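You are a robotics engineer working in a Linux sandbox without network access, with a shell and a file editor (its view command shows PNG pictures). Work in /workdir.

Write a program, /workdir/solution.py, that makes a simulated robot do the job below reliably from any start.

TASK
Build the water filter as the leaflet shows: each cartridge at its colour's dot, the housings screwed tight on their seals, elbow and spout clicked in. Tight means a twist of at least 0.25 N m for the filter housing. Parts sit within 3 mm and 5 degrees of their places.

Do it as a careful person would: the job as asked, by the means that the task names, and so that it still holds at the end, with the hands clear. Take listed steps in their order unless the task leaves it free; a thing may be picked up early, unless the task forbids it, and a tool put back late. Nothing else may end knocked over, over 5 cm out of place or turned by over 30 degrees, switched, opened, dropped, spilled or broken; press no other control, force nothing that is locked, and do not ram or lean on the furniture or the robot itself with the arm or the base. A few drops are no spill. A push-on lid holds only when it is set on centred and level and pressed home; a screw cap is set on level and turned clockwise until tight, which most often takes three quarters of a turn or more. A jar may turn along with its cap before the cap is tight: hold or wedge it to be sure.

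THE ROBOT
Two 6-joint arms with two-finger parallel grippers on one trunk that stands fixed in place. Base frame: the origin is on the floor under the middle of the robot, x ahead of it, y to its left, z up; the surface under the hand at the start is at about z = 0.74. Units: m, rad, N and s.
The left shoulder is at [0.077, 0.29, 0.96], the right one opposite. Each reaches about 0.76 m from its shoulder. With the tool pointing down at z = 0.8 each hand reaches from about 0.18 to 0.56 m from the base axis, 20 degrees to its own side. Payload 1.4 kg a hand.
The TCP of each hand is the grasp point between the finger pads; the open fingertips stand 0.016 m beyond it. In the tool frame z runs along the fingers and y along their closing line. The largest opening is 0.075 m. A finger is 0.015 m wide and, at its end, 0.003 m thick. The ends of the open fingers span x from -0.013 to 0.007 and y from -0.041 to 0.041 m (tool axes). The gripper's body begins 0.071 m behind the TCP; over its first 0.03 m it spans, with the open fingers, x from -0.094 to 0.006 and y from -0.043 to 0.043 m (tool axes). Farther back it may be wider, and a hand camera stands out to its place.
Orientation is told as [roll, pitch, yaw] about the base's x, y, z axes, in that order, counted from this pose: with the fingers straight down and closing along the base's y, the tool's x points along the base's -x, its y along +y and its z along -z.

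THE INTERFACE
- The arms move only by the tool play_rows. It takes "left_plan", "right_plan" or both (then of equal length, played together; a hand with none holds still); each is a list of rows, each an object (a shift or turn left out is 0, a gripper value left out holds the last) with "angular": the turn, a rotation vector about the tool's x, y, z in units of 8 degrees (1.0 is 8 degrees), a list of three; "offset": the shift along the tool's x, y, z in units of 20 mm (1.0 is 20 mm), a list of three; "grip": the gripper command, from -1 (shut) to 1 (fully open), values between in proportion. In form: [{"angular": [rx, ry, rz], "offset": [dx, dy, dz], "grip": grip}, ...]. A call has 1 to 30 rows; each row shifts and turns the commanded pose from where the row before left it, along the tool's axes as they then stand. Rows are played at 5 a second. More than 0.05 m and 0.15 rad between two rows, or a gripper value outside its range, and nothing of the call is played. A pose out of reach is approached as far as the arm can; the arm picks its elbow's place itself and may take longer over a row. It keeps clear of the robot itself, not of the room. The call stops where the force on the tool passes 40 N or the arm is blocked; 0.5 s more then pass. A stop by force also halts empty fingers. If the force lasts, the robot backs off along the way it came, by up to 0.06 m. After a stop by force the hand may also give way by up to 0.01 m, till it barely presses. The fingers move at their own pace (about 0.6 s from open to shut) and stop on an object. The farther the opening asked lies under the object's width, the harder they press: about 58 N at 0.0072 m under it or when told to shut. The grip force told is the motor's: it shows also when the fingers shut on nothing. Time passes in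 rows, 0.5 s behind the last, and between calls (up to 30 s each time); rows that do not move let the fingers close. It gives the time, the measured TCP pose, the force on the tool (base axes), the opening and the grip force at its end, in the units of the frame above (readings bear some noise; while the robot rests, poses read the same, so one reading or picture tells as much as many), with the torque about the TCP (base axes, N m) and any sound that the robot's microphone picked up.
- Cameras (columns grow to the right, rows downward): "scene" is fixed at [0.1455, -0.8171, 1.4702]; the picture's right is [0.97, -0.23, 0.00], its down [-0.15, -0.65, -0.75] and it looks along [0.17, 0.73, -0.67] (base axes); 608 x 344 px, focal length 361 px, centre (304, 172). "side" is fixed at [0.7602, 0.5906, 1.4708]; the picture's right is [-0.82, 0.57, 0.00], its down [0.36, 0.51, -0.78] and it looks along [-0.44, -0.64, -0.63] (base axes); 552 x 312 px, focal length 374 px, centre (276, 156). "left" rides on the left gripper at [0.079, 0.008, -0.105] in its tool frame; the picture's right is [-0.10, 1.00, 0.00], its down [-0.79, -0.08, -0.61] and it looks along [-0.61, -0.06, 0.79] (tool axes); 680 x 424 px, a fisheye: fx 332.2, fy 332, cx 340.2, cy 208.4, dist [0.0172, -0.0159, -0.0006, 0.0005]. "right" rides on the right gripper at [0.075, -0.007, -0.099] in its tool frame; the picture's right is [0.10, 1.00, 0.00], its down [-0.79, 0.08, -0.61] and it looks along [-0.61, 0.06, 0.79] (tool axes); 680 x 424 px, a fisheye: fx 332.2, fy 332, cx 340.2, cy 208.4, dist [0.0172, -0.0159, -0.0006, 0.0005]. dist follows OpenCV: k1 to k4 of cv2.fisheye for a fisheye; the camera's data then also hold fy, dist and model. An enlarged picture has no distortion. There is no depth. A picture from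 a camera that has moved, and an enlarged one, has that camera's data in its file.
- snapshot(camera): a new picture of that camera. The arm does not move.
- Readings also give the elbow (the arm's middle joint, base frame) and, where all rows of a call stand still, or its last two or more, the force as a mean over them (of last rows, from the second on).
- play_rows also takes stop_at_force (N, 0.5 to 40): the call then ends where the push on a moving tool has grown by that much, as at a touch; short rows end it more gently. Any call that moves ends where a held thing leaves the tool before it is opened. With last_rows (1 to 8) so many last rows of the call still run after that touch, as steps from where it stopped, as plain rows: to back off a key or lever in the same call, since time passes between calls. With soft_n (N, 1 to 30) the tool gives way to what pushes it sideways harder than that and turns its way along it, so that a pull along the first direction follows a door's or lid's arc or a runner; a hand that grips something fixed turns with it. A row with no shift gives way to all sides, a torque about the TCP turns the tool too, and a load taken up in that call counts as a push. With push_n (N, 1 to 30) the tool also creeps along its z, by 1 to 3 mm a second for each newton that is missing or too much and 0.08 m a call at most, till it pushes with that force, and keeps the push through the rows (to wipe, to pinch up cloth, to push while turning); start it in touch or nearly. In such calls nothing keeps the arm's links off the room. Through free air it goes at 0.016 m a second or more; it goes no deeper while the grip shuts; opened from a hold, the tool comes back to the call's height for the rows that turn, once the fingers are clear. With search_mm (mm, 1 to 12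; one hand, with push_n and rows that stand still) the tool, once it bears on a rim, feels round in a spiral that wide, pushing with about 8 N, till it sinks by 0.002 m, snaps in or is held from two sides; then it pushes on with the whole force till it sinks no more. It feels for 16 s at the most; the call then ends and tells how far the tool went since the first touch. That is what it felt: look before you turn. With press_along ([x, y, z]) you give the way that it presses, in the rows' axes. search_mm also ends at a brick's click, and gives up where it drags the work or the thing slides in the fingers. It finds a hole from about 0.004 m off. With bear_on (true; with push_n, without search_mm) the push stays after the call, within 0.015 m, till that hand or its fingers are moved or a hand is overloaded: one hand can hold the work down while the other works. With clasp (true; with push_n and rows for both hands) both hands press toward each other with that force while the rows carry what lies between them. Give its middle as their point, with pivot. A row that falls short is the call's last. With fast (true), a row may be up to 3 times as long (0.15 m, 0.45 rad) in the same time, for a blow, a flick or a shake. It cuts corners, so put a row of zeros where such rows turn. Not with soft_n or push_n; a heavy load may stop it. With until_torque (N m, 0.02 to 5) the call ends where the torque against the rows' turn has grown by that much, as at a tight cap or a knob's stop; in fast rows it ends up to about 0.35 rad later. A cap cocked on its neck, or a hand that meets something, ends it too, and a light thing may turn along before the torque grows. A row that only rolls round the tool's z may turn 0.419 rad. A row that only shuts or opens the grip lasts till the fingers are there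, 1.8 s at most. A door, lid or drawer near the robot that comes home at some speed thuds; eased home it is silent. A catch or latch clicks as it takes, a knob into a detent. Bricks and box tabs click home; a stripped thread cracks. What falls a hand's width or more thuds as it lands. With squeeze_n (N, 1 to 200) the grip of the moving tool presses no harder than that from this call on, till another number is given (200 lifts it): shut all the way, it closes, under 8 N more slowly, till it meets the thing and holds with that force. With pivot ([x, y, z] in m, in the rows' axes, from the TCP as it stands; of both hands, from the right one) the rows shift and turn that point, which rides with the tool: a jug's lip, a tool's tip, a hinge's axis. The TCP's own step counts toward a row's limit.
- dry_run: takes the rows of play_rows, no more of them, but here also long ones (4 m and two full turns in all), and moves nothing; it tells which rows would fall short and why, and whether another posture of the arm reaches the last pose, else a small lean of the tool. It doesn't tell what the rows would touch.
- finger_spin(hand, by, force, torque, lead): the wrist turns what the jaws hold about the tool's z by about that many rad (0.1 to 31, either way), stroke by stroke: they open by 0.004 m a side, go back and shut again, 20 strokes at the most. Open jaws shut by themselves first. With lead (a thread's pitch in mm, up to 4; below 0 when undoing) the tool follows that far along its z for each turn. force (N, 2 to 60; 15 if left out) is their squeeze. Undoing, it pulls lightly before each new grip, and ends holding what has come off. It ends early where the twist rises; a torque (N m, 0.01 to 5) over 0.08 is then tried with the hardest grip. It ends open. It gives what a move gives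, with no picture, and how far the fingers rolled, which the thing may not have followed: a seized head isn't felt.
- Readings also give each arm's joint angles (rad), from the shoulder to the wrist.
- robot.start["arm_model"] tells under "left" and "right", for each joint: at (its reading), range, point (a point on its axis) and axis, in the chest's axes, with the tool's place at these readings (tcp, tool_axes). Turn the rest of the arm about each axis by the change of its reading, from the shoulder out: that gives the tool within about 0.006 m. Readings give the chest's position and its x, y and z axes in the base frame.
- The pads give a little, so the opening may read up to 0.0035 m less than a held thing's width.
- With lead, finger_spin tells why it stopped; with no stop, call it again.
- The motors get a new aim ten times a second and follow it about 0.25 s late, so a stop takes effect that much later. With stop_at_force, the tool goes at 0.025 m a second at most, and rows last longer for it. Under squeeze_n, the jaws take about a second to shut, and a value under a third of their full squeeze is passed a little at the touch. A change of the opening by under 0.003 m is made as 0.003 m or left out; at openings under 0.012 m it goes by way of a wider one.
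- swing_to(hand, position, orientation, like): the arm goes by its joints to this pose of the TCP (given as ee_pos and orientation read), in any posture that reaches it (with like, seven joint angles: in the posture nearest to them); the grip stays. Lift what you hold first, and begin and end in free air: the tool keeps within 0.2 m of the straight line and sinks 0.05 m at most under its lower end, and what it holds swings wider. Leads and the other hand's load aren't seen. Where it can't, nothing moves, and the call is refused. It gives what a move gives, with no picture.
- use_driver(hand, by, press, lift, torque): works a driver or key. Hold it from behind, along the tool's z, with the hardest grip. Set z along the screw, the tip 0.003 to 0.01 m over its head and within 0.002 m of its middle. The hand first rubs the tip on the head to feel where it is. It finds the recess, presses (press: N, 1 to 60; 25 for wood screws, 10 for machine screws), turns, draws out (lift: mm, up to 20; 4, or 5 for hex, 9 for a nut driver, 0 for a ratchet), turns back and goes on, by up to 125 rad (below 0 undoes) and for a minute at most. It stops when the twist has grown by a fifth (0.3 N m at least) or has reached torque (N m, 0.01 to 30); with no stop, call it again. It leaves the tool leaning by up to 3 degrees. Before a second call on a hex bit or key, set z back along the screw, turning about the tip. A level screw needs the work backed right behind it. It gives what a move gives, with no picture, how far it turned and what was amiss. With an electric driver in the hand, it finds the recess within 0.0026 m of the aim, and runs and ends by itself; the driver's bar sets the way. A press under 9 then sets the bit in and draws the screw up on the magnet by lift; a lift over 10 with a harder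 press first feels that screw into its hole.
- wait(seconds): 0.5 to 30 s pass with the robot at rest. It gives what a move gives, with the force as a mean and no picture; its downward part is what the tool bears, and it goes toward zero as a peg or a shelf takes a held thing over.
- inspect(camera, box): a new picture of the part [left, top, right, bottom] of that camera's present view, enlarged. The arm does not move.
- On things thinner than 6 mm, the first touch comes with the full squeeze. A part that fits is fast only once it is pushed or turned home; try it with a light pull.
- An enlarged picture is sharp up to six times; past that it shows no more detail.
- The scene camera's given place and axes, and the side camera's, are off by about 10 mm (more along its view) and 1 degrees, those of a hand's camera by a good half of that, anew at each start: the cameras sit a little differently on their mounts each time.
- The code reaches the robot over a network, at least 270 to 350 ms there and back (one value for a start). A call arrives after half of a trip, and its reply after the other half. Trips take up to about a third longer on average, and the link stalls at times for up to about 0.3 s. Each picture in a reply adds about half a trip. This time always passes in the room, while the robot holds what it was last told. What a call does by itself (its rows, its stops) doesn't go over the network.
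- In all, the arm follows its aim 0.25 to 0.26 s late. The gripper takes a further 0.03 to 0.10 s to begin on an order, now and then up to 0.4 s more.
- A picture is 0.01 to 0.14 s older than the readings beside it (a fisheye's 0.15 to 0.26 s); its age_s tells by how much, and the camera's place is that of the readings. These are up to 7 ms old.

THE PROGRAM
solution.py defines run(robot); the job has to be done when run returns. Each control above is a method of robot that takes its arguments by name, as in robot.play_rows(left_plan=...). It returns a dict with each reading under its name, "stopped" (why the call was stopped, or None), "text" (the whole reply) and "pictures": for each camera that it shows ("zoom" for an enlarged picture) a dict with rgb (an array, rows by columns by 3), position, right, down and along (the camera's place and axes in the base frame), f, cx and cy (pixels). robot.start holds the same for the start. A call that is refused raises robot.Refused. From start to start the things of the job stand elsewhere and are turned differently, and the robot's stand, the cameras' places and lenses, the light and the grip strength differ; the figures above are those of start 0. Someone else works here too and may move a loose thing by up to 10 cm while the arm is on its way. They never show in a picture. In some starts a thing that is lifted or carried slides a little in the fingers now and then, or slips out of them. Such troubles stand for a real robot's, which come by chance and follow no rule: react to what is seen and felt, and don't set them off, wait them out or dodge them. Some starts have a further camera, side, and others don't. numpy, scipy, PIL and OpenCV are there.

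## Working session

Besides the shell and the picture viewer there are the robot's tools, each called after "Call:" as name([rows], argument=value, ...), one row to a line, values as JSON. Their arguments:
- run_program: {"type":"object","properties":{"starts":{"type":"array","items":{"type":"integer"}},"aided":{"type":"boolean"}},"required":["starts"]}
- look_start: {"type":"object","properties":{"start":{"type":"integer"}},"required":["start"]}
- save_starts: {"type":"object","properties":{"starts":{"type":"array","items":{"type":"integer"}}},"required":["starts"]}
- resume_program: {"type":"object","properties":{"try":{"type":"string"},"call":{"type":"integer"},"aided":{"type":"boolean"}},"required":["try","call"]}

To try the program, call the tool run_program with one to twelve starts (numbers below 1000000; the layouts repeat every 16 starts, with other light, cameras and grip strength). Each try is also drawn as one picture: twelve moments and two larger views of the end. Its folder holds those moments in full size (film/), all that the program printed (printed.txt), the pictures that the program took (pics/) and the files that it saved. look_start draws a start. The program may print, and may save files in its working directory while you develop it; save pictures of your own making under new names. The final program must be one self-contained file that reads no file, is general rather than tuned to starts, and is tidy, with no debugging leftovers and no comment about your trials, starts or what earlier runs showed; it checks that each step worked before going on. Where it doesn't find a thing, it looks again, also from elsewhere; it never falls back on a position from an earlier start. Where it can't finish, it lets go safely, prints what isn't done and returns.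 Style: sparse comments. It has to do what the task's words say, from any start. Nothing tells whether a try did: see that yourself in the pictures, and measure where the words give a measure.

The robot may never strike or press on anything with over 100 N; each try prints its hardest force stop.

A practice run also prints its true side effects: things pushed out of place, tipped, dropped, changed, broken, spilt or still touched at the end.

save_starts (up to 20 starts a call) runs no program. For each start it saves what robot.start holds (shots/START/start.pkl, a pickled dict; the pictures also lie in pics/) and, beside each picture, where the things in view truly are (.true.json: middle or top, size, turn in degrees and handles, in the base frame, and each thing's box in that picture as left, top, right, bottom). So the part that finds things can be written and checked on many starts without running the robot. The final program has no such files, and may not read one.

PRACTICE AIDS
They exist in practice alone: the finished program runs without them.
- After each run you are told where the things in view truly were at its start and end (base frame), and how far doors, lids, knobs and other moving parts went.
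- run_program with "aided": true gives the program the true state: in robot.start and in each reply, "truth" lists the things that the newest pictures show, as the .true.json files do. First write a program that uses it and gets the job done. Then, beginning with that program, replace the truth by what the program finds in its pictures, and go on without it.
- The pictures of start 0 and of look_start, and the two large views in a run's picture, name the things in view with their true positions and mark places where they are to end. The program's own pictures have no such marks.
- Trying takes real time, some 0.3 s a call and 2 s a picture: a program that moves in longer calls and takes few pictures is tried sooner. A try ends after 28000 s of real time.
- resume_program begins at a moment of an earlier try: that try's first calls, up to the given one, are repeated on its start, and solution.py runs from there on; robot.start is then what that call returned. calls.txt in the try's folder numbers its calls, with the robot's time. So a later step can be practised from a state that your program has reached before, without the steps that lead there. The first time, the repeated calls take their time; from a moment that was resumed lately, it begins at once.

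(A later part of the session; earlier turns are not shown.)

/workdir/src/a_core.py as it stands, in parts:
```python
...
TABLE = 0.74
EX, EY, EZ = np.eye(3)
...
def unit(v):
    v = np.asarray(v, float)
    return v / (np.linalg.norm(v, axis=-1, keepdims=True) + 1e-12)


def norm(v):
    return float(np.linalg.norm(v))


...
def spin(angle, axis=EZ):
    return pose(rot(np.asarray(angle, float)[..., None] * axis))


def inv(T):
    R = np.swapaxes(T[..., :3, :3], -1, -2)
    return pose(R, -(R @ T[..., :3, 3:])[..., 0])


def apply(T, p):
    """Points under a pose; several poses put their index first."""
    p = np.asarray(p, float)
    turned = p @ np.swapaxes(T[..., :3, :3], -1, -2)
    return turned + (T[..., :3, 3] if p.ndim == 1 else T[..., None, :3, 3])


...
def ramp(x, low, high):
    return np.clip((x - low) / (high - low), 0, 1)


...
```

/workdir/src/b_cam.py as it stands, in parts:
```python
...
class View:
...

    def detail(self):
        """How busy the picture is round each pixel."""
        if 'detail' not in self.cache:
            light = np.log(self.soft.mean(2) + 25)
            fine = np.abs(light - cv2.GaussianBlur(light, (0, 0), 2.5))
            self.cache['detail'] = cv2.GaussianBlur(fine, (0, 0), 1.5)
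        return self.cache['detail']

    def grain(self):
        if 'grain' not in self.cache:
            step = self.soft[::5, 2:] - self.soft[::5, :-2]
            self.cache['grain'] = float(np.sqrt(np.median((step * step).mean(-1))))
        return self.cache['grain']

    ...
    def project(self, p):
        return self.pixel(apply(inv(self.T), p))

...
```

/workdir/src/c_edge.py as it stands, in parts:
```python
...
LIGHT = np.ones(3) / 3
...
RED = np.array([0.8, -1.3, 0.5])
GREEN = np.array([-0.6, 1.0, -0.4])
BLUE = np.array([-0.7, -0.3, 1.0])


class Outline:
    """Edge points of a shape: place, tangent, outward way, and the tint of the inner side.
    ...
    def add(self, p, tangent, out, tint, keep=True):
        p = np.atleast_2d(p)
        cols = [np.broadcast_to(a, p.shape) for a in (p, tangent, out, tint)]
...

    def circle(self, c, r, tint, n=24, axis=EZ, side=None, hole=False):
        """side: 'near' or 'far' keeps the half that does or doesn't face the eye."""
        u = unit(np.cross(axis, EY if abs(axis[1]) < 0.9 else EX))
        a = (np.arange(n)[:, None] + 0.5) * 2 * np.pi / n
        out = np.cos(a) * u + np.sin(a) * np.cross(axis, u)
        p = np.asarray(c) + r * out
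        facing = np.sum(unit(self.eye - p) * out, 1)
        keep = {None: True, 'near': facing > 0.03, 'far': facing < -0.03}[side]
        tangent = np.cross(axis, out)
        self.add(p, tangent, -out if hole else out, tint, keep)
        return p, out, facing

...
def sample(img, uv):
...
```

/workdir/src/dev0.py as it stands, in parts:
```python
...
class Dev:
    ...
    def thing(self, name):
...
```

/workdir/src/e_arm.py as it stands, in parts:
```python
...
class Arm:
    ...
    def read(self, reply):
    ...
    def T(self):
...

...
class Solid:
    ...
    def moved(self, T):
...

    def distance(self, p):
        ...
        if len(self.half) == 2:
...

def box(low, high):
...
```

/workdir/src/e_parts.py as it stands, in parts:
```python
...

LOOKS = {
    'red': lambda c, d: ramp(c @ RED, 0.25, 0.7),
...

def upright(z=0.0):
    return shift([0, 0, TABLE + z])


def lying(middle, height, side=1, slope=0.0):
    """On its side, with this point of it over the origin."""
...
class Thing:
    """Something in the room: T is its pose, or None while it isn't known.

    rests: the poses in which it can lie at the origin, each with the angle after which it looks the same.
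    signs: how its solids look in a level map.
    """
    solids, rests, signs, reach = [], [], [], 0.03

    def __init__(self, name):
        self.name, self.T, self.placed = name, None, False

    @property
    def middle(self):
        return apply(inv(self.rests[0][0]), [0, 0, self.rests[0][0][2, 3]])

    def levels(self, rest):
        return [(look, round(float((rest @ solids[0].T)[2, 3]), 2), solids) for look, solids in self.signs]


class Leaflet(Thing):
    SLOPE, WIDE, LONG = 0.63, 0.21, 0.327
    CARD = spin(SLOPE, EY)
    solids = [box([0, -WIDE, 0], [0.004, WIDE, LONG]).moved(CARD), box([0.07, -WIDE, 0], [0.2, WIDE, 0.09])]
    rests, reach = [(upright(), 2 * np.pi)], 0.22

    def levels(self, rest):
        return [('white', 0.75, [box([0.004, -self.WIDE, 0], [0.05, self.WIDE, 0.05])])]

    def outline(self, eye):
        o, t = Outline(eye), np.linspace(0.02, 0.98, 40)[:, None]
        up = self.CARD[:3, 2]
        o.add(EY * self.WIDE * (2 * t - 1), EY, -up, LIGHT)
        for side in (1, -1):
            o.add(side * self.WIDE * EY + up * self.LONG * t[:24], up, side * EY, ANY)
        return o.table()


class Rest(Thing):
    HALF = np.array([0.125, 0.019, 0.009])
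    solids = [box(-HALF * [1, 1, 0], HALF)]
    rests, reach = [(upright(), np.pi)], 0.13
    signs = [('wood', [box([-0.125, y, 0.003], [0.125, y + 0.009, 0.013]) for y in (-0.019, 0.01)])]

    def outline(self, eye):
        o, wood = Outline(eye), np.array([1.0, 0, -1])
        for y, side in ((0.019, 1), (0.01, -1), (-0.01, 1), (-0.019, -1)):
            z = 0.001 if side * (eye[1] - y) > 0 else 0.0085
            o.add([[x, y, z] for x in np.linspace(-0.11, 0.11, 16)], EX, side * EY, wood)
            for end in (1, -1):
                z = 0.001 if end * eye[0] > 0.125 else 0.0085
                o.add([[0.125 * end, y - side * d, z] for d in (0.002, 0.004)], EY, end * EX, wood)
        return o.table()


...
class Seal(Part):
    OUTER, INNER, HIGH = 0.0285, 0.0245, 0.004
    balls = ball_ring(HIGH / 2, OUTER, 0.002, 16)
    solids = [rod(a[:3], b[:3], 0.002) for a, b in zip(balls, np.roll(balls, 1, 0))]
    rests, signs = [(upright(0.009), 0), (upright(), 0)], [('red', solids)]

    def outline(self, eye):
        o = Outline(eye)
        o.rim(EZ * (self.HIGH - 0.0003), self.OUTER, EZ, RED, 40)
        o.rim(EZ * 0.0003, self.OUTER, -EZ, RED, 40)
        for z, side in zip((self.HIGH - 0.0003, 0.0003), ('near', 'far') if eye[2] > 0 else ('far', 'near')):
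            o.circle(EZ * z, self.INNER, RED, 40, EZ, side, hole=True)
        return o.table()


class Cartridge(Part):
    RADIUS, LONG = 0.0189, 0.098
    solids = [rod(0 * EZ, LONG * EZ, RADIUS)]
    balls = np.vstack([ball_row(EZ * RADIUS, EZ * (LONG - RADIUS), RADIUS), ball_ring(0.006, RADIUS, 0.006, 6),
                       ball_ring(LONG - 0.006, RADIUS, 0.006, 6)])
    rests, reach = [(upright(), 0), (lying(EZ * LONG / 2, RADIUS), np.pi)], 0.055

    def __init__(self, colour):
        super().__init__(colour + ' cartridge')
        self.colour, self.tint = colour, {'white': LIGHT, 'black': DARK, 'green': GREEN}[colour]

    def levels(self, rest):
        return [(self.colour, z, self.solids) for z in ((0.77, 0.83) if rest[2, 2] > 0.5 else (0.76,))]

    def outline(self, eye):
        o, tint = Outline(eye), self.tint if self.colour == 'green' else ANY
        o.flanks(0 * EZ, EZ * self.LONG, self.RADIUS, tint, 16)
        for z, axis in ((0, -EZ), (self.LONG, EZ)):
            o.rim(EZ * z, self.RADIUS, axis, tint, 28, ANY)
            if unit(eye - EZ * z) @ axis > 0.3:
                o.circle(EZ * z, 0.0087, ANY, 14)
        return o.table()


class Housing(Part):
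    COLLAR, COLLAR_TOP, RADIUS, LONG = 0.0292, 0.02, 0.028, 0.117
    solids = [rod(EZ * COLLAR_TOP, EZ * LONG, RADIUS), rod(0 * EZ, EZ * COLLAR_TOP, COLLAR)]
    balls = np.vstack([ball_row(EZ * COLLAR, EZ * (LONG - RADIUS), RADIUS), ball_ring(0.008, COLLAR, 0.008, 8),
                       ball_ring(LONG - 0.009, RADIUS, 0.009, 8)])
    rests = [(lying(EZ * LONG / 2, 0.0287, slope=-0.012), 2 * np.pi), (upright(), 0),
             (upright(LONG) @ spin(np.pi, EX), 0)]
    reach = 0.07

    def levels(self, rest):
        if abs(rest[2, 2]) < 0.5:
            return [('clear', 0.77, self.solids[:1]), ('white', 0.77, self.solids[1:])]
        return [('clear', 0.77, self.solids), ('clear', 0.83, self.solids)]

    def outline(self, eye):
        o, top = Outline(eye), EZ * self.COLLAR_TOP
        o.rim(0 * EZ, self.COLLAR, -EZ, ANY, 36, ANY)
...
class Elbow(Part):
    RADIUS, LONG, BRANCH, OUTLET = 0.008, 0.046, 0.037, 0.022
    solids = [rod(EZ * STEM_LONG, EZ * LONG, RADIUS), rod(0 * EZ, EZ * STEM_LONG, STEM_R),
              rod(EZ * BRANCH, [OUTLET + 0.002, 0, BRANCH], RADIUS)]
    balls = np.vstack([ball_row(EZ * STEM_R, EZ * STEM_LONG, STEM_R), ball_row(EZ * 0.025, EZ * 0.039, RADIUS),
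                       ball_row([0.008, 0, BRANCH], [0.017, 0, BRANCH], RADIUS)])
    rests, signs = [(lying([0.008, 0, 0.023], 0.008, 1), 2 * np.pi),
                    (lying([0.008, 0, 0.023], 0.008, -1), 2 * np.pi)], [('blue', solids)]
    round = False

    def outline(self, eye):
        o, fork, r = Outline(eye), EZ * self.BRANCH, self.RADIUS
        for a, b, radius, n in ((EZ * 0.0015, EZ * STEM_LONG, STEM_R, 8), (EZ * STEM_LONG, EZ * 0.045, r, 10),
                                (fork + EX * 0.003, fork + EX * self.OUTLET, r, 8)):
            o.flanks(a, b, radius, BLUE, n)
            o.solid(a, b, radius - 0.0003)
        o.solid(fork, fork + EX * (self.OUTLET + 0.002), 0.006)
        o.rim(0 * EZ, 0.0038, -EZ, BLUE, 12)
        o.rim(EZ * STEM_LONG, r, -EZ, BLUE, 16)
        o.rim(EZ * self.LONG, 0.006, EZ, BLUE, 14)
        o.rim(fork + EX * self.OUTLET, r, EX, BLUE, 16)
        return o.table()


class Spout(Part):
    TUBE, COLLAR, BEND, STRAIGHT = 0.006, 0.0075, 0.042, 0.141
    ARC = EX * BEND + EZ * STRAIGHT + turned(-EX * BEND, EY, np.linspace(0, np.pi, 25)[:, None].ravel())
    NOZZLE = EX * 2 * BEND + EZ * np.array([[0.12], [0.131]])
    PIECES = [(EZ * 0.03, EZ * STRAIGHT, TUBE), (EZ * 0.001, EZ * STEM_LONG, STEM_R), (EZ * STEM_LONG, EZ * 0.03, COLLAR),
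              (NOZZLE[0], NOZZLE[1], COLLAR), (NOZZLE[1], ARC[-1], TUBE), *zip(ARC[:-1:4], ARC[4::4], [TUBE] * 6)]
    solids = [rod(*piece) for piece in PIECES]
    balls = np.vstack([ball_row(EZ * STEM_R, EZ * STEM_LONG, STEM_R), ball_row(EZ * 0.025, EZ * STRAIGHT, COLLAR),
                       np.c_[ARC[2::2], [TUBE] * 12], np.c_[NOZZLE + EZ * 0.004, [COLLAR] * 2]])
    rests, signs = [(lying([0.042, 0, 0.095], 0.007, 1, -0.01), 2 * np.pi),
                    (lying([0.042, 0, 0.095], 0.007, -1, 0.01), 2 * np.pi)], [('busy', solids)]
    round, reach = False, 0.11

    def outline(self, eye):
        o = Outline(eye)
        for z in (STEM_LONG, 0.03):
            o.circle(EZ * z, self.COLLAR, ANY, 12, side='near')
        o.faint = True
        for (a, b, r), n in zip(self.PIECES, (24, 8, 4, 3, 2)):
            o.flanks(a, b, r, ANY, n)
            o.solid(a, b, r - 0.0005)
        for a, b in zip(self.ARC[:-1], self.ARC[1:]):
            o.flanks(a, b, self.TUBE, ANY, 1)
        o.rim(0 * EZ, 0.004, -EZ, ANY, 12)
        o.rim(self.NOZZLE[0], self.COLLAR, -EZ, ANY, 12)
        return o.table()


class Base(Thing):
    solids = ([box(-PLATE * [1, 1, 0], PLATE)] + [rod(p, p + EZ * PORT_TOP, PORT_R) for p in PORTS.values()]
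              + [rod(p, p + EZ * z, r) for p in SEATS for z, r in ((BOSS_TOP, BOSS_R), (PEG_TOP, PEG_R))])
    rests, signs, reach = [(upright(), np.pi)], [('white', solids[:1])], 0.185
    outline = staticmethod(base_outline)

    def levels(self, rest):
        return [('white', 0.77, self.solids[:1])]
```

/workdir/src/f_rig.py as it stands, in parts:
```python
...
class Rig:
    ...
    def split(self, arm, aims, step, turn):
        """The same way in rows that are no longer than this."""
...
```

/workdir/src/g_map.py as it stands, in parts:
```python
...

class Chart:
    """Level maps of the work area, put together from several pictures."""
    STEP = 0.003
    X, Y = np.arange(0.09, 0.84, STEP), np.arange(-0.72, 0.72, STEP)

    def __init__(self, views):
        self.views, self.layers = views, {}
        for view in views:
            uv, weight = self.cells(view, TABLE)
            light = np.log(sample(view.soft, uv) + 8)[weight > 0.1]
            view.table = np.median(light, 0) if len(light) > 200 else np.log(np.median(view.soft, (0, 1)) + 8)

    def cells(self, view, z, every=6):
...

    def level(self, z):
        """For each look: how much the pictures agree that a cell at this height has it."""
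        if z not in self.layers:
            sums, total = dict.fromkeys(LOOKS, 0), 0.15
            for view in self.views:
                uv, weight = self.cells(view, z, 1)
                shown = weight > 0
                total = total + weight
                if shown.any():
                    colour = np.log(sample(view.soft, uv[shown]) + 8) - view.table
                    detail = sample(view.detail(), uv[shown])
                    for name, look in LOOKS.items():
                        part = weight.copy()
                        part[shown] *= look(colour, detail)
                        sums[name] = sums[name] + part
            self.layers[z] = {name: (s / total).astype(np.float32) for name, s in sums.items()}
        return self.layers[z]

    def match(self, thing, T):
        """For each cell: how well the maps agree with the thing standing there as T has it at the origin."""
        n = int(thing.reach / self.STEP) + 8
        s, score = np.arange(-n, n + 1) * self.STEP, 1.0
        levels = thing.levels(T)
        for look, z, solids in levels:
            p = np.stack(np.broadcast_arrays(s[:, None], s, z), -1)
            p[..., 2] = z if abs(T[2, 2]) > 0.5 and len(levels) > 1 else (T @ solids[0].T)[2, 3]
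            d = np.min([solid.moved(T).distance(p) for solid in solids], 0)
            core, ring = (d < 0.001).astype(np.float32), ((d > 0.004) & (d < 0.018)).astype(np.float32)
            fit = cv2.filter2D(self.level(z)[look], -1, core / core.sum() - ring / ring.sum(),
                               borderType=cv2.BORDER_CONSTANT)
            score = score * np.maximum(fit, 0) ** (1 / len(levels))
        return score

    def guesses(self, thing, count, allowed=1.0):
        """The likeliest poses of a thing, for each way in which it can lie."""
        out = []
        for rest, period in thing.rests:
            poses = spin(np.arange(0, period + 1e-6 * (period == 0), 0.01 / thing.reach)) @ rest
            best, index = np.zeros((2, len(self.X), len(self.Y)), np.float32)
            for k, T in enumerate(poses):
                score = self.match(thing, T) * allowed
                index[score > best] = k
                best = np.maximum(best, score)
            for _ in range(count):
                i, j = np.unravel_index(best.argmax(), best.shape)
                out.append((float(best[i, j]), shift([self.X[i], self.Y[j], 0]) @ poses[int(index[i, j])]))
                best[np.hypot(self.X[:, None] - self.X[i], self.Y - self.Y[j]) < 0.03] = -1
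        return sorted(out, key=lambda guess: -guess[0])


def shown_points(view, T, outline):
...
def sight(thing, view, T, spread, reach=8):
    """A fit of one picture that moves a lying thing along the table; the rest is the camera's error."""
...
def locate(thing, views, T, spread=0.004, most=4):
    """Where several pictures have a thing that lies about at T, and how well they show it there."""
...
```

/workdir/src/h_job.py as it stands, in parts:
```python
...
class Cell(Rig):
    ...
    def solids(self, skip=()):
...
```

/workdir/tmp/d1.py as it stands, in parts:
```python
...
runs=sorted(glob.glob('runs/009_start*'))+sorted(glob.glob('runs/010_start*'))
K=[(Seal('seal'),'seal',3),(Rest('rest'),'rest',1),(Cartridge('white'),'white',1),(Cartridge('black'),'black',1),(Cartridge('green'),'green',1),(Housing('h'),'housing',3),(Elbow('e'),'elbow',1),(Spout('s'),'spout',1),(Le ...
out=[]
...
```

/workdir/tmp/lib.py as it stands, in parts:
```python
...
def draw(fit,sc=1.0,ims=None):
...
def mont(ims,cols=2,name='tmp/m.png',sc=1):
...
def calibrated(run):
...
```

View /workdir/tmp/m.png

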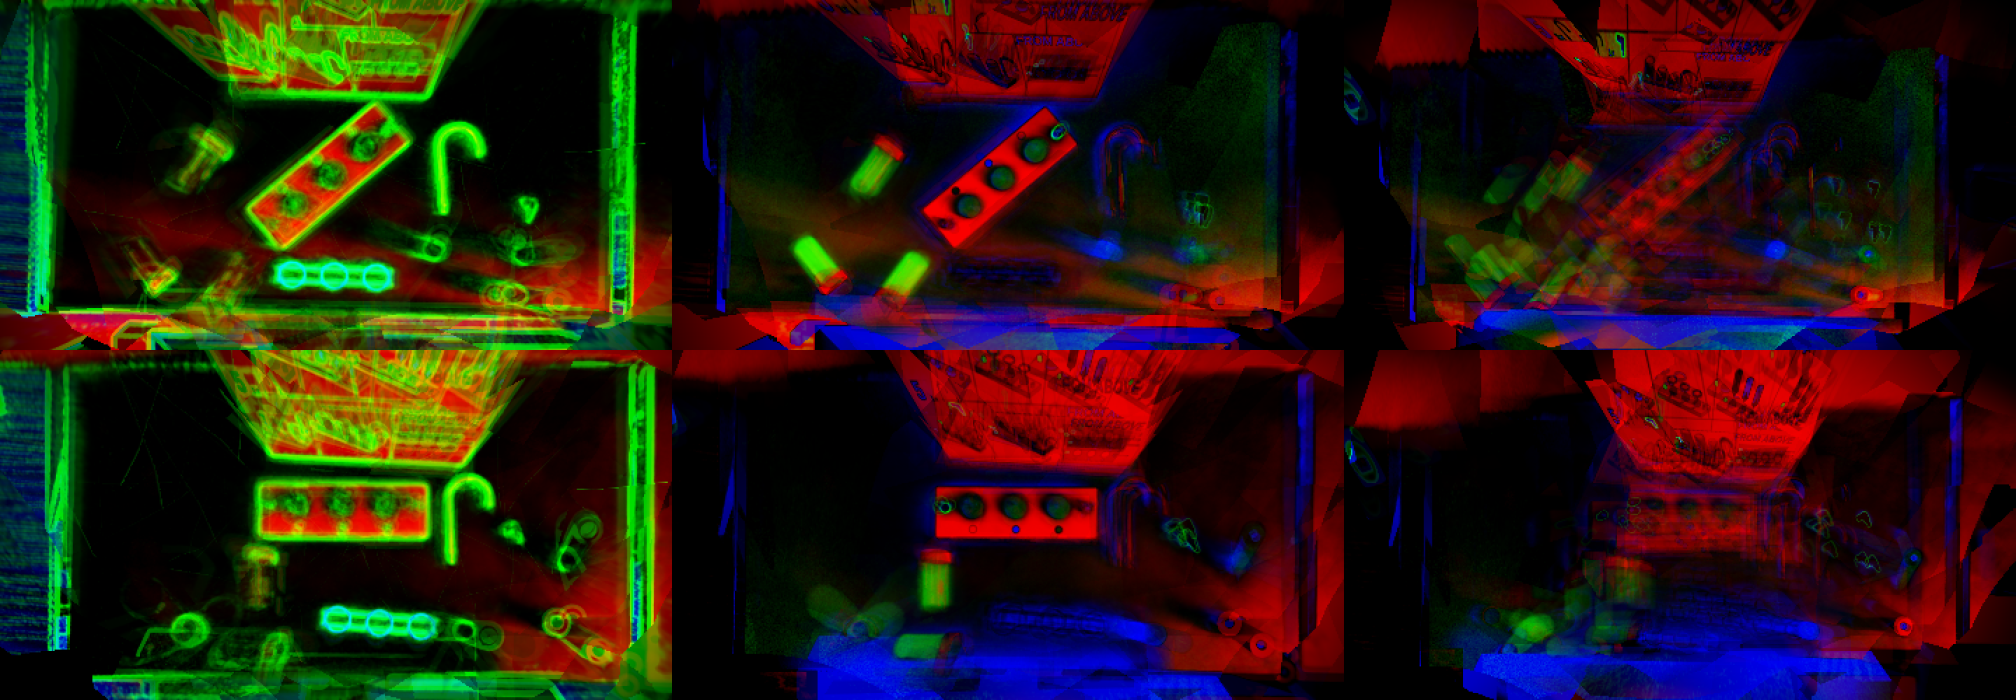

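```bash
cd /workdir && python - <<'E'
s=open('/workdir/src/b_cam.py').read()
a=s.index("    def detail(self"); b=s.index("    def grain(")
s=s[:a]+'''    def edges(self):
        """The strength of sharp edges round each pixel, as a tensor of their directions."""
        if 'edges' not in self.cache:
            gx, gy = (cv2.Sobel(self.soft, cv2.CV_32F, a, 1 - a, scale=0.25) for a in (1, 0))
            tensor = np.dstack([(gx * gx).mean(2), (gx * gy).mean(2), (gy * gy).mean(2)])
            size = tensor[..., 0] + tensor[..., 2] + 1e-6
            sharp = np.sqrt(size) - cv2.erode(np.sqrt(size), np.ones((5, 5), np.uint8))
            worth = ramp(sharp / (0.7 + self.grain() + 0.01 * self.soft.mean(2)), 0.6, 2.5)
            self.cache['edges'] = cv2.GaussianBlur(tensor * (worth / size)[..., None], (0, 0), 1.5)
        return self.cache['edges']

'''+s[b:]
open('/workdir/src/b_cam.py','w').write(s)

s=open('/workdir/src/g_map.py').read()
a=s.index("    def level(self"); b=s.index("    def guesses(")
s=s[:a]+'''    def level(self, z):
        """The pictures' mean at this height: the direction of edges (as a doubled angle), and each colour."""
        if z not in self.layers:
            sums, total = np.zeros((len(self.X), len(self.Y), 2 + len(COLOURS)), np.float32), 0.15
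            for view in self.views:
                uv, weight = self.cells(view, z, 1)
                shown, total = weight > 0, total + weight
                if shown.any():
                    a, b = (unit(np.gradient(uv, axis=k)[shown]) for k in (0, 1))
                    xx, xy, yy = sample(view.edges(), uv[shown]).T
                    form = lambda a, b: (xx * a[:, 0] * b[:, 0] + yy * a[:, 1] * b[:, 1]
                                         + xy * (a[:, 0] * b[:, 1] + a[:, 1] * b[:, 0]))
                    colour = np.log(sample(view.soft, uv[shown]) + 8) - view.table
                    maps = [form(a, a) - form(b, b), 2 * form(a, b)] + [ramp(colour @ c, 0.2, 0.6) for c in COLOURS.values()]
                    sums[shown] += (np.array(maps) * weight[shown]).T
            self.layers[z] = dict(zip(['cos', 'sin', *COLOURS], cv2.split(sums / total[..., None].astype(np.float32))))
        return self.layers[z]

    def match(self, thing, T):
        """For each cell: how well the maps agree with the thing standing there as T has it at the origin."""
        rows = thing.outline(apply(inv(T), [0, 0, 3.0]))
        p, t = apply(T, rows[:, :3]), rows[:, 3:6] @ T[:3, :3].T
        z = min(self.LEVELS, key=lambda level: abs(level - np.median(p[rows[:, 12] > 0, 2])))
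        keep = (rows[:, 12] > 0) & (np.abs(p[:, 2] - z) < 0.022)
        n = int(np.abs(p[keep, :2]).max() / self.STEP) + 3
        at, angle = tuple(np.round(p[keep, :2].T / self.STEP).astype(int) + n), 2 * np.arctan2(t[keep, 1], t[keep, 0])

        def spread(name, values):
            kernel = np.zeros((2 * n + 1, 2 * n + 1), np.float32)
            np.add.at(kernel, at, values / keep.sum())
            return cv2.filter2D(self.level(z)[name], -1, kernel, borderType=cv2.BORDER_CONSTANT)

        score = -spread('cos', np.cos(angle)) - spread('sin', np.sin(angle))
        return score * spread(thing.colour, np.ones(len(angle))) * 2 if thing.colour in COLOURS else score

'''+s[b:]
s=s.replace("    STEP = 0.003\n","    STEP, LEVELS = 0.003, TABLE + np.array([0.002, 0.01, 0.026, 0.098, 0.114])\n")
s=s.replace("class Chart:","COLOURS = {'red': RED, 'green': GREEN, 'blue': BLUE, 'wood': WOOD}\n\n\nclass Chart:")
s=s.replace('''        for rest, period in thing.rests:
            poses = spin(np.arange(0, period + 1e-6 * (period == 0), 0.01 / thing.reach)) @ rest
''','''        for rest, turn in thing.rests:
            poses = spin(np.linspace(-turn, turn, int(2 * turn * thing.reach / 0.006) + 1)) @ rest
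''')
open('/workdir/src/g_map.py','w').write(s)
s=open('/workdir/src/c_edge.py').read()
s=s.replace("BLUE = np.array([-0.7, -0.3, 1.0])\n","BLUE = np.array([-0.7, -0.3, 1.0])\nWOOD = np.array([1.0, 0, -1.0])\n")
open('/workdir/src/c_edge.py','w').write(s)
import re
s=open('/workdir/src/e_parts.py').read()
s=s[:s.index("LOOKS = {")]+s[s.index("def upright"):]
s=re.sub(r"\n    def levels\(self, rest\):\n(        .*\n)+","",s)
s=s.replace('''each with the angle after which it looks the same.
    signs: how its solids look in a level map.
''','''each with how far it may be turned either way.
''').replace("solids, rests, signs, reach = [], [], [], 0.03","solids, rests, colour, reach = [], [], None, 0.03")
s=s.replace("rests, reach = [(upright(), 2 * np.pi)], 0.22","rests, reach = [(upright(), 0.7)], 0.21")
s=s.replace('''    rests, reach = [(upright(), np.pi)], 0.13
    signs = [('wood', [box([-0.125, y, 0.003], [0.125, y + 0.009, 0.013]) for y in (-0.019, 0.01)])]
''','''    rests, colour, reach = [(upright(), np.pi / 2)], 'wood', 0.13
''').replace("o, wood = Outline(eye), np.array([1.0, 0, -1])","o = Outline(eye)").replace(", wood)",", WOOD)")
s=s.replace("rests, signs = [(upright(0.009), 0), (upright(), 0)], [('red', solids)]","rests, colour = [(upright(0.009), 0), (upright(), 0)], 'red'")
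s=s.replace("(lying(EZ * LONG / 2, RADIUS), np.pi)]","(lying(EZ * LONG / 2, RADIUS), np.pi / 2)]")
s=s.replace("slope=-0.012), 2 * np.pi)","slope=-0.012), np.pi)")
s=s.replace('''    rests, signs = [(lying([0.008, 0, 0.023], 0.008, 1), 2 * np.pi),
                    (lying([0.008, 0, 0.023], 0.008, -1), 2 * np.pi)], [('blue', solids)]
    round = False''','''    rests = [(lying([0.008, 0, 0.023], 0.008, side), np.pi) for side in (1, -1)]
    round, colour = False, 'blue\'''')
s=s.replace('''    rests, signs = [(lying([0.042, 0, 0.095], 0.007, 1, -0.01), 2 * np.pi),
                    (lying([0.042, 0, 0.095], 0.007, -1, 0.01), 2 * np.pi)], [('busy', solids)]
''','''    rests = [(lying([0.042, 0, 0.095], 0.007, side, 0.01 * side), np.pi) for side in (1, -1)]
''')
s=s.replace("rests, signs, reach = [(upright(), np.pi)], [('white', solids[:1])], 0.185","rests, reach = [(upright(), np.pi / 2)], 0.185")
open('/workdir/src/e_parts.py','w').write(s)
E
sed -i "s/(Cartridge('white'),'white',1),(Cartridge('black'),'black',1),(Cartridge('green'),'green',1)/(Cartridge('white'),'cartridge',3),(Base('b'),'base',1)/" tmp/d1.py
python tmp/d1.py 0 4
```

```text
numpy/_core/fromnumeric.py:3860: RuntimeWarning: Mean of empty slice.
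  return _methods._mean(a, axis=axis, dtype=dtype,
numpy/_core/_methods.py:144: RuntimeWarning: invalid value encountered in scalar divide
  ret = ret.dtype.type(ret / rcount)
Traceback (most recent call last):
  File "/workdir/tmp/d1.py", line 10, in <module>
    for s,T in C.guesses(thing,n+2)[:n+4]:
               ~~~~~~~~~^^^^^^^^^^^
  File "<string>", line 1308, in guesses
  File "<string>", line 1290, in match
ValueError: zero-size array to reduction operation maximum which has no identity
```

```bash
cd /workdir && sed -i "s/'near': facing > 0.03, 'far': facing < -0.03/'near': facing > 0, 'far': facing <= 0/; s/seen \& (facing > 0.1))/seen \& (facing > 0))/" src/c_edge.py && python tmp/d1.py 0 4
```

```text
16
  seal    1.9 [0.53 0.95 4] [0.50 0.90 3] [0.47 0.88 2] [0.23 0.31 2] [0.16 0.20 6] [0.16 0.17 10]
  rest    1.1 [0.31 0.58 4] [0.20 0.38 20] [0.20 0.34 54]
  cartridge1.5 [0.48 0.91 4] [0.47 0.90 4] [0.43 0.91 3] [0.28 0.35 858] [0.30 0.29 606] [0.26 0.26 374]
  base    1.6 [0.17 0.30 0] [0.15 0.25 56] [0.15 0.20 29]
  housing 1.9 [0.23 0.40 132] [0.29 0.28 552] [0.25 0.25 158] [0.24 0.21 207] [0.26 0.17 245] [0.25 0.13 181]
  elbow   1.4 [0.23 0.79 3] [0.12 0.41 15] [0.09 0.41 1234] [0.08 0.36 1226]
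  spout   3.5 [0.42 0.44 3] [0.25 0.43 83] [0.23 0.28 355] [0.23 0.26 26]
  leaflet 0.5 [0.47 0.52 2] [0.41 0.36 225] [0.42 0.17 187] 13.3
17
  seal    1.7 [0.67 0.96 1] [0.64 0.99 1] [0.65 0.95 1] [0.28 0.38 1] [0.26 0.30 2] [0.25 0.20 4]
  rest    1.1 [0.32 0.45 10] [0.26 0.44 20] [0.29 0.26 633]
  cartridge1.5 [0.48 0.89 1] [0.41 0.88 0] [0.40 0.86 1] [0.26 0.50 333] [0.29 0.38 227] [0.34 0.30 300]
  base    1.6 [0.20 0.30 1] [0.14 0.22 49] [0.14 0.16 55]
  housing 1.9 [0.22 0.35 311] [0.28 0.27 344] [0.22 0.28 361] [0.23 0.24 523] [0.25 0.21 391] [0.28 0.18 278]
  elbow   1.5 [0.30 0.90 2] [0.14 0.43 16] [0.05 0.30 23] [0.04 0.28 29]
  spout   3.7 [0.47 0.34 1] [0.24 0.27 953] [0.26 0.24 7] [0.25 0.20 946]
  leaflet 0.5 [0.43 0.60 1] [0.43 0.37 226] [0.43 0.35 267] 13.6
18
  seal    1.8 [0.59 0.99 1] [0.53 0.99 1] [0.43 0.75 0] [0.28 0.28 2] [0.25 0.25 6] [0.22 0.23 3]
  rest    1.2 [0.29 0.28 8] [0.22 0.30 21] [0.19 0.34 57]
  cartridge1.6 [0.53 0.94 1] [0.47 0.86 1] [0.49 0.79 2] [0.27 0.31 156] [0.27 0.30 525] [0.28 0.29 286]
  base    1.7 [0.39 0.79 1] [0.22 0.44 93] [0.24 0.38 90]
  housing 1.9 [0.34 0.72 2] [0.25 0.20 312] [0.25 0.19 229] [0.25 0.19 171] [0.26 0.14 352] [0.26 0.14 329]
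  elbow   1.4 [0.23 0.86 2] [0.15 0.18 13] [0.06 0.36 26] [0.07 0.27 28]
  spout   3.6 [0.44 0.44 1] [0.24 0.53 942] [0.25 0.47 949] [0.25 0.24 23]
  leaflet 0.5 [0.47 0.69 2] [0.46 0.33 172] [0.44 0.34 189] 13.8
19
  seal    1.8 [0.65 0.98 1] [0.59 0.99 0] [0.45 0.87 1] [0.25 0.37 2] [0.19 0.32 4] [0.21 0.25 8]
  rest    1.2 [0.29 0.29 7] [0.20 0.40 21] [0.19 0.39 57]
  cartridge1.6 [0.48 0.77 2] [0.37 0.87 1] [0.37 0.75 1] [0.28 0.42 212] [0.29 0.35 237] [0.31 0.28 466]
  base    1.6 [0.41 0.79 0] [0.23 0.51 92] [0.23 0.44 92]
  housing 1.8 [0.25 0.25 182] [0.25 0.24 259] [0.24 0.18 148] [0.27 0.16 384] [0.25 0.16 347] [0.25 0.12 400]
  elbow   1.4 [0.19 0.46 2] [0.13 0.32 13] [0.05 0.23 26] [0.04 0.18 29]
  spout   3.6 [0.44 0.50 2] [0.23 0.37 454] [0.23 0.29 36] [0.24 0.24 85]
  leaflet 0.5 [0.54 0.73 3] [0.43 0.71 32] [0.44 0.60 28] 13.5
```

```bash
cd /workdir && python - <<'E'
s=open('/workdir/src/g_map.py').read()
s=s.replace("COLOURS = {'red': RED, 'green': GREEN, 'blue': BLUE, 'wood': WOOD}","""# Each colour: its tint against the table's, and the range in which that begins to count.
COLOURS = {'red': (RED, 0.2, 0.6), 'blue': (BLUE, 0.2, 0.6), 'wood': (WOOD, 0.2, 0.6), 'clear': (BLUE, -0.04, 0.14)}""")
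s=s.replace('''                    maps = [form(a, a) - form(b, b), 2 * form(a, b)] + [ramp(colour @ c, 0.2, 0.6) for c in COLOURS.values()]
''','''                    maps = [form(a, a) - form(b, b), 2 * form(a, b)]
                    maps += [ramp(colour @ tint, low, high) for tint, low, high in COLOURS.values()]
''')
a=s.index("        n = int(np.abs(p[keep"); b=s.index("    def guesses(")
s=s[:a]+'''        n = int(thing.reach / self.STEP) + 8
        at, angle = tuple(np.round(p[keep, :2].T / self.STEP).astype(int) + n), 2 * np.arctan2(t[keep, 1], t[keep, 0])
        kernels = {'cos': np.zeros((2 * n + 1,) * 2), 'sin': np.zeros((2 * n + 1,) * 2)}
        np.add.at(kernels['cos'], at, -np.cos(angle) / len(angle))
        np.add.at(kernels['sin'], at, -np.sin(angle) / len(angle))
        if thing.colour in COLOURS:
            s = np.arange(-n, n + 1) * self.STEP
            cells = np.stack(np.broadcast_arrays(s[:, None], s, apply(T, thing.middle)[2]), -1)
            d = np.min([solid.moved(T).distance(cells) for solid in thing.solids], 0)
            core, ring = d < 0.001, (d > 0.004) & (d < 0.018)
            kernels[thing.colour] = core / core.sum() - ring / ring.sum()
        return sum(cv2.filter2D(self.level(z)[name], -1, kernel.astype(np.float32), borderType=cv2.BORDER_CONSTANT)
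                   for name, kernel in kernels.items())

'''+s[b:]
s+='''

def footprint(things, margin=0.0):
    """The cells of a chart that these things stand on."""
    cells = np.stack(np.broadcast_arrays(Chart.X[:, None], Chart.Y, TABLE + 0.004), -1)
    taken = np.zeros(cells.shape[:2], bool)
    for thing in things:
        for solid in thing.solids:
            solid = solid.moved(thing.T)
            cells[..., 2] = solid.T[2, 3]
            taken |= solid.distance(cells) < margin
    return taken
'''
open('/workdir/src/g_map.py','w').write(s)
s=open('/workdir/src/e_parts.py').read()
s=s.replace("    reach = 0.07\n","    colour, reach = 'clear', 0.07\n")
s=s.replace("box([0.07, -WIDE, 0], [0.2, WIDE, 0.09])]","box([0.03, -WIDE, 0], [0.3, WIDE, 0.03])]")
open('/workdir/src/e_parts.py','w').write(s)
E
cat > tmp/d1.py <<'E'
exec(open('/workdir/tmp/lib.py').read())
runs=sorted(glob.glob('runs/009_start*'))+sorted(glob.glob('runs/010_start*'))
K=[(Leaflet('l'),'leaflet',1),(Seal('seal'),'seal',3),(Rest('rest'),'rest',1),(Cartridge('white'),'cartridge',3),(Elbow('e'),'elbow',1),(Housing('h'),'housing',3),(Spout('s'),'spout',1)]
import copy
for r in runs[int(sys.argv[1]):int(sys.argv[2])]:
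    arms,V,th,B=calibrated(r); t0=time.time(); C=Chart(V); line=r[-2:]; b=Base('b'); b.T=B; known=[b]
    for thing,key,n in K:
        ts=[t for t in th if key in t['name'] and abs(t['p'][1])<.7]; t1=time.time()
        res=[]; ok=~footprint(known if key!='rest' else known[:1],.01)&(Chart.X[:,None]>.17)&(abs(Chart.Y)<.64)
        for s,T in C.guesses(thing,n+2,ok)[:n+4]:
            q,T2=locate(thing,V,T)
            m=apply(T2,thing.middle) if key!='leaflet' else apply(T2,[.0965,0,0])
            e=min(norm((m-t['p'])[:2]) for t in ts); res.append((s,q,e,T2))
        res.sort(key=lambda a:-a[0]*a[1])
        for x in res[:n]: k=copy.copy(thing); k.T=x[3]; known.append(k)
        fp=[x for x in res if x[2]>.03]
        line+=f" {key[:4]} "+''.join(f"[{s*100:.0f} {q*100:.0f} {e*1000:.0f}]" for s,q,e,_ in res[:n])+(f"({fp[0][0]*100:.0f} {fp[0][1]*100:.0f})" if fp else '')
    print(line,round(time.time()-t0,1),flush=True)
E
(OMP_NUM_THREADS=1 python tmp/d1.py 0 8 > tmp/o1 & OMP_NUM_THREADS=1 python tmp/d1.py 8 16 > tmp/o2; wait); cat tmp/o1 tmp/o2
```

```text
16 leaf [47 52 2](37 45) seal [109 95 4][105 93 3][102 90 2](27 1) rest [63 52 5](49 34) cart [48 91 4][47 90 4][43 91 3](28 35) elbo [92 79 3](42 33) hous [35 38 21][38 35 19][39 24 19](36 18) spou [42 44 3](25 43) 15.7
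17 leaf [43 60 1](35 59) seal [121 99 1][125 96 1][121 95 1](28 1) rest [62 57 1](60 28) cart [48 89 1][41 88 0][40 86 1](19 50) elbo [101 90 2](30 11) hous [44 26 20][44 25 20][38 17 24](37 14) spou [47 34 1](24 26) 15.9
18 leaf [47 69 2](39 62) seal [117 99 1][109 99 1][100 75 0](28 0) rest [62 44 1](47 36) cart [53 94 1][47 86 1][49 79 2](21 49) elbo [93 87 1] hous [41 72 2][36 28 17][30 33 21](31 18) spou [44 44 1](23 35) 14.9
19 leaf [54 73 3](43 71) seal [124 98 1][119 99 0][103 87 1](29 1) rest [61 51 2](49 23) cart [48 77 2][37 87 1][37 75 1](23 35) elbo [78 46 2] hous [42 42 20][36 33 18][34 27 628](34 27) spou [44 50 2](23 29) 15.5
20 leaf [56 73 1](42 62) seal [118 100 1][116 99 0][100 99 1](27 0) rest [51 56 1](44 12) cart [55 88 2][53 75 3][46 86 2](25 31) elbo [85 69 4] hous [38 66 1][44 41 19][42 27 21](39 23) spou [41 61 5](23 41) 15.3
21 leaf [45 59 1](35 52) seal [117 99 2][118 98 3][121 94 2](31 0) rest [62 59 3](51 29) cart [47 87 4][41 89 3][41 88 2](26 52) elbo [88 75 2](36 23) hous [47 77 4][39 39 16][49 31 345](49 31) spou [40 59 2](23 39) 16.1
22 leaf [61 81 1](48 64) seal [118 98 0][114 99 1][97 93 2](28 0) rest [55 60 2](45 46) cart [39 91 2][43 79 2][37 86 3](25 51) elbo [84 63 2] hous [36 67 1][35 38 3][33 30 269](33 30) spou [39 62 2](25 52) 15.8
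23 leaf [53 84 2](42 56) seal [136 99 2][132 99 1][127 100 2](26 14) rest [61 72 1](46 46) cart [50 93 3][55 85 2][40 88 2](21 41) elbo [86 70 1] hous [44 37 18][39 35 22][35 32 208](35 32) spou [40 63 1](24 21) 16.1
24 leaf [58 50 2](46 50) seal [127 99 1][128 95 1][119 84 1](23 0) rest [62 40 2](48 44) cart [54 93 3][45 88 2][48 80 2](28 43) elbo [85 80 3] hous [37 52 2][45 31 17][35 24 21](41 16) spou [24 45 351](24 45) 15.7
25 leaf [50 80 5](39 37) seal [124 98 0][121 98 1][118 99 1](26 1) rest [61 62 1](47 38) cart [47 91 3][46 86 3][41 90 2](26 37) elbo [85 59 4](23 14) hous [35 33 3][35 25 270][31 20 13](35 25) spou [39 45 4](23 33) 15.3
26 leaf [58 63 0](46 60) seal [135 98 2][131 100 2][119 96 2](32 0) rest [63 48 10](47 39) cart [50 91 3][52 83 3][40 68 2](20 48) elbo [94 85 3](21 16) hous [41 30 16][34 34 170][35 15 39](34 34) spou [45 45 1](25 33) 16.0
27 leaf [50 81 3](38 50) seal [128 100 1][124 99 2][117 99 2](26 0) rest [65 70 2](49 42) cart [47 89 3][40 89 4][39 90 1](22 25) elbo [94 91 2] hous [40 32 17][38 33 17][30 24 16](32 18) spou [43 59 4](22 39) 15.8
28 leaf [51 72 2](40 46) seal [129 99 1][127 99 1][123 95 2](29 0) rest [49 50 22](46 36) cart [49 84 1][44 91 1][40 78 1](28 39) elbo [73 72 4](26 15) hous [41 33 16][42 26 20][37 25 17](50 17) spou [39 44 2](28 32) 15.6
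29 leaf [47 79 1](37 51) seal [123 99 1][123 100 0][123 99 2](27 0) rest [63 54 1](48 39) cart [50 79 0][42 84 4][42 84 2](23 40) elbo [87 64 5] hous [40 55 3][41 15 14][37 16 16](32 12) spou [46 40 5](24 27) 15.7
30 leaf [54 76 3](41 59) seal [119 96 2][113 96 3][106 90 3](26 0) rest [45 47 56](45 47) cart [48 86 3][42 86 4][26 45 840](26 45) elbo [92 87 4](43 33) hous [37 65 4][45 26 26][34 28 15](36 12) spou [42 64 1](25 36) 15.2
31 leaf [50 66 6](39 60) seal [129 100 1][129 99 1][126 100 1](30 0) rest [65 63 1](49 38) cart [45 90 0][51 77 1][47 79 1](24 26) elbo [92 72 2] hous [33 39 4][38 23 20][35 23 14](32 15) spou [42 50 3](25 16) 15.8
```

```bash
cd /workdir && python - <<'E'
s=open('/workdir/src/g_map.py').read()
s=s.replace("COLOURS = {'red': (RED, 0.2, 0.6), 'blue': (BLUE, 0.2, 0.6), 'wood': (WOOD, 0.2, 0.6), 'clear': (BLUE, -0.04, 0.14)}","""COLOURS = {'red': (RED, 0.2, 0.6), 'blue': (BLUE, 0.2, 0.6), 'wood': (WOOD, 0.2, 0.6),
           'clear': (BLUE, -0.04, 0.12), 'white': (LIGHT, -0.1, 0.9)}""")
a=s.index("        if thing.colour in COLOURS:"); b=s.index("        return sum(cv2.filter2D")
s=s[:a]+'''        s = np.arange(-n, n + 1) * self.STEP
        cells = np.stack(np.broadcast_arrays(s[:, None], s, apply(T, thing.middle)[2]), -1)
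        for colour, solids in thing.colours.items():
            d = np.min([solid.moved(T).distance(cells) for solid in solids], 0)
            core, ring = d < 0.001, (d > 0.004) & (d < 0.018)
            if core.any():
                kernels[colour] = core / core.sum() - ring / ring.sum()
'''+s[b:]
open('/workdir/src/g_map.py','w').write(s)
s=open('/workdir/src/e_parts.py').read()
s=s.replace("solids, rests, colour, reach = [], [], None, 0.03","solids, rests, colours, reach = [], [], {}, 0.03")
s=s.replace("rests, colour, reach = [(upright(), np.pi / 2)], 'wood', 0.13","rests, colours, reach = [(upright(), np.pi / 2)], {'wood': solids}, 0.13")
s=s.replace("rests, colour = [(upright(0.009), 0), (upright(), 0)], 'red'","rests, colours = [(upright(0.009), 0), (upright(), 0)], {'red': solids}")
s=s.replace("colour, reach = 'clear', 0.07","colours, reach = {'clear': solids[:1], 'white': solids[1:]}, 0.07")
s=s.replace("round, colour = False, 'blue'","round, colours = False, {'blue': solids}")
open('/workdir/src/e_parts.py','w').write(s)
E
(OMP_NUM_THREADS=1 python tmp/d1.py 0 8 > tmp/o1 & OMP_NUM_THREADS=1 python tmp/d1.py 8 16 > tmp/o2; wait); cat tmp/o1 tmp/o2 | sed 's/leaf.*hous/hous/'
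cat > tmp/p4.py <<'E'
exec(open('/workdir/tmp/lib.py').read())
ims=[]
for r in('runs/010_start24','runs/010_start30'):
    arms,V,th,B=calibrated(r); C=Chart(V)
    for z in C.LEVELS[1:4]:
        L=C.level(z); ims.append((np.clip(np.stack([np.hypot(L['cos'],L['sin'])*2,L['white']*.6,L['clear']*.8],-1),0,1)[::-1,::-1,::-1]*255).astype(np.uint8))
mont(ims,3,sc=1.4)
E
python tmp/p4.py
```

```text
16 hous [59 77 1][63 72 2][61 70 1](46 23) spou [42 44 3](25 43) 16.5
17 hous [78 52 2][70 50 3][56 33 2](49 16) spou [47 34 1](24 26) 15.5
18 hous [70 70 1][42 72 2][40 21 6](44 17) spou [44 44 1](23 35) 15.8
19 hous [69 72 0][58 71 1][54 21 308](54 21) spou [44 50 2](23 29) 15.6
20 hous [68 70 1][70 67 1][63 61 1](42 23) spou [41 61 5](23 41) 16.2
21 hous [71 78 4][58 76 3][50 77 3](65 37) spou [40 59 2](23 39) 16.5
22 hous [66 67 1][52 67 0][56 29 19](35 30) spou [39 62 2](25 52) 16.0
23 hous [71 77 3][57 73 3][65 55 2](52 15) spou [40 63 1](24 21) 15.7
24 hous [56 76 2][56 71 1][54 64 2](44 16) spou [24 45 351](24 45) 16.6
25 hous [62 35 9][46 18 196][32 19 35](46 18) spou [39 45 4](23 33) 15.1
26 hous [72 71 3][60 69 4][55 74 4](54 15) spou [45 45 1](25 33) 17.0
27 hous [63 68 3][63 66 3][50 70 2](48 22) spou [43 59 4](22 39) 16.2
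28 hous [78 65 1][58 77 1][58 40 3](55 25) spou [39 44 2](28 32) 16.9
29 hous [74 60 3][68 65 3][56 40 3](61 16) spou [46 40 5](24 27) 16.2
30 hous [75 70 5][70 63 4][69 63 4](55 13) spou [42 64 1](25 36) 15.4
31 hous [65 63 2][60 62 0][52 39 4](53 15) spou [42 50 3](25 16) 15.5
```

View /workdir/tmp/m.png

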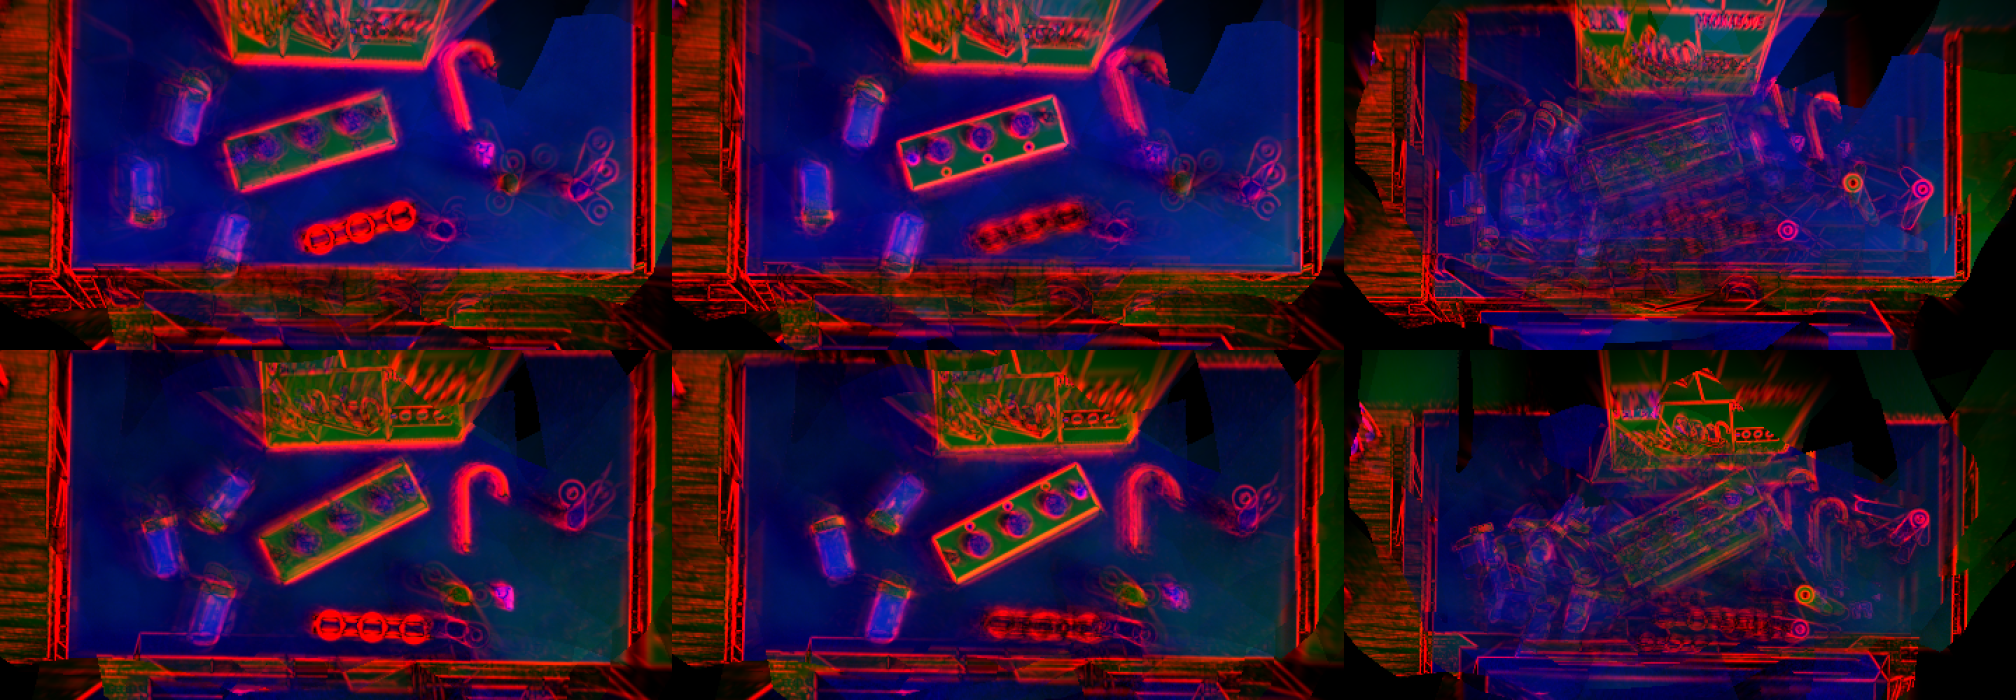

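```bash
cd /workdir && sed -i "s/WOOD = np.array(\[1.0, 0, -1.0\])/WOOD = np.array([-0.4, 1.4, -1.0])/" src/c_edge.py && sed -i "s/'wood': (WOOD, 0.2, 0.6)/'wood': (WOOD, 0.05, 0.3)/" src/g_map.py && python - <<'E'
s=open('/workdir/src/e_parts.py').read()
s=s.replace("    rests, colours, reach = [(upright(), np.pi / 2)], {'wood': solids}, 0.13","""    rests, reach = [(upright(), np.pi / 2)], 0.13
    colours = {'wood': [box([-0.125, y, 0], [0.125, y + 0.009, 0.009]) for y in (-0.019, 0.01)]}""")
open('/workdir/src/e_parts.py','w').write(s)
E
cat > tmp/p5.py <<'E'
exec(open('/workdir/tmp/lib.py').read())
ims=[]
for r,key,thing in(('runs/009_start19','housing',Housing('h')),('runs/010_start25','housing',Housing('h')),('runs/010_start24','spout',Spout('s'))):
    arms,V,th,B=calibrated(r); C=Chart(V)
    G=C.guesses(thing,8)
    for t in th:
      if key in t['name']:
        g=[(s,T) for s,T in G if norm((apply(T,thing.middle)-t['p'])[:2])<.03]
        print(r,t['p'],round(np.degrees(t['a'])),[(round(s,2),np.round(apply(T,thing.middle)-t['p'],3),round(np.degrees(np.arctan2(T[1,0],T[0,0]))),round(locate(thing,V,T)[0],2)) for s,T in g])
        if g and locate(thing,V,g[0][1])[0]<.5:
            T=g[0][1]
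            for v in sorted(V,key=lambda v:-shown_points(v,T,thing.outline))[:4]:
                f=sight(thing,v,T,.004); im=draw(f,2)[0]; c=(v.project(t['p'])*2).astype(int); im=cv2.copyMakeBorder(im,200,200,200,200,0)[c[1]:c[1]+400,c[0]:c[0]+400]; ims.append(im)
mont(ims,4)
E
python tmp/p5.py
```

```text
runs/009_start19 [0.2513 0.2473 0.769 ] -169 [(0.69, array([ 0.001, -0.001, -0.001]), -81, 0.72)]
runs/009_start19 [0.3127 0.3781 0.769 ] -13 [(0.58, array([-0.001, -0.003, -0.001]), 76, 0.71)]
runs/009_start19 [0.471  0.2701 0.769 ] -91 []
runs/010_start25 [0.2855 0.3472 0.769 ] 104 []
runs/010_start25 [0.2885 0.5182 0.769 ] -83 [(0.62, array([ 0.008,  0.01 , -0.001]), 17, 0.35), (0.32, array([-0.001,  0.018,  0.029]), 0, 0.17)]
runs/010_start25 [0.4745 0.5051 0.769 ] 47 []
runs/010_start24 [ 0.6612 -0.3032  0.747 ] -75 [(0.38, array([-0.004,  0.006, -0.001]), -77, 0.23)]
```

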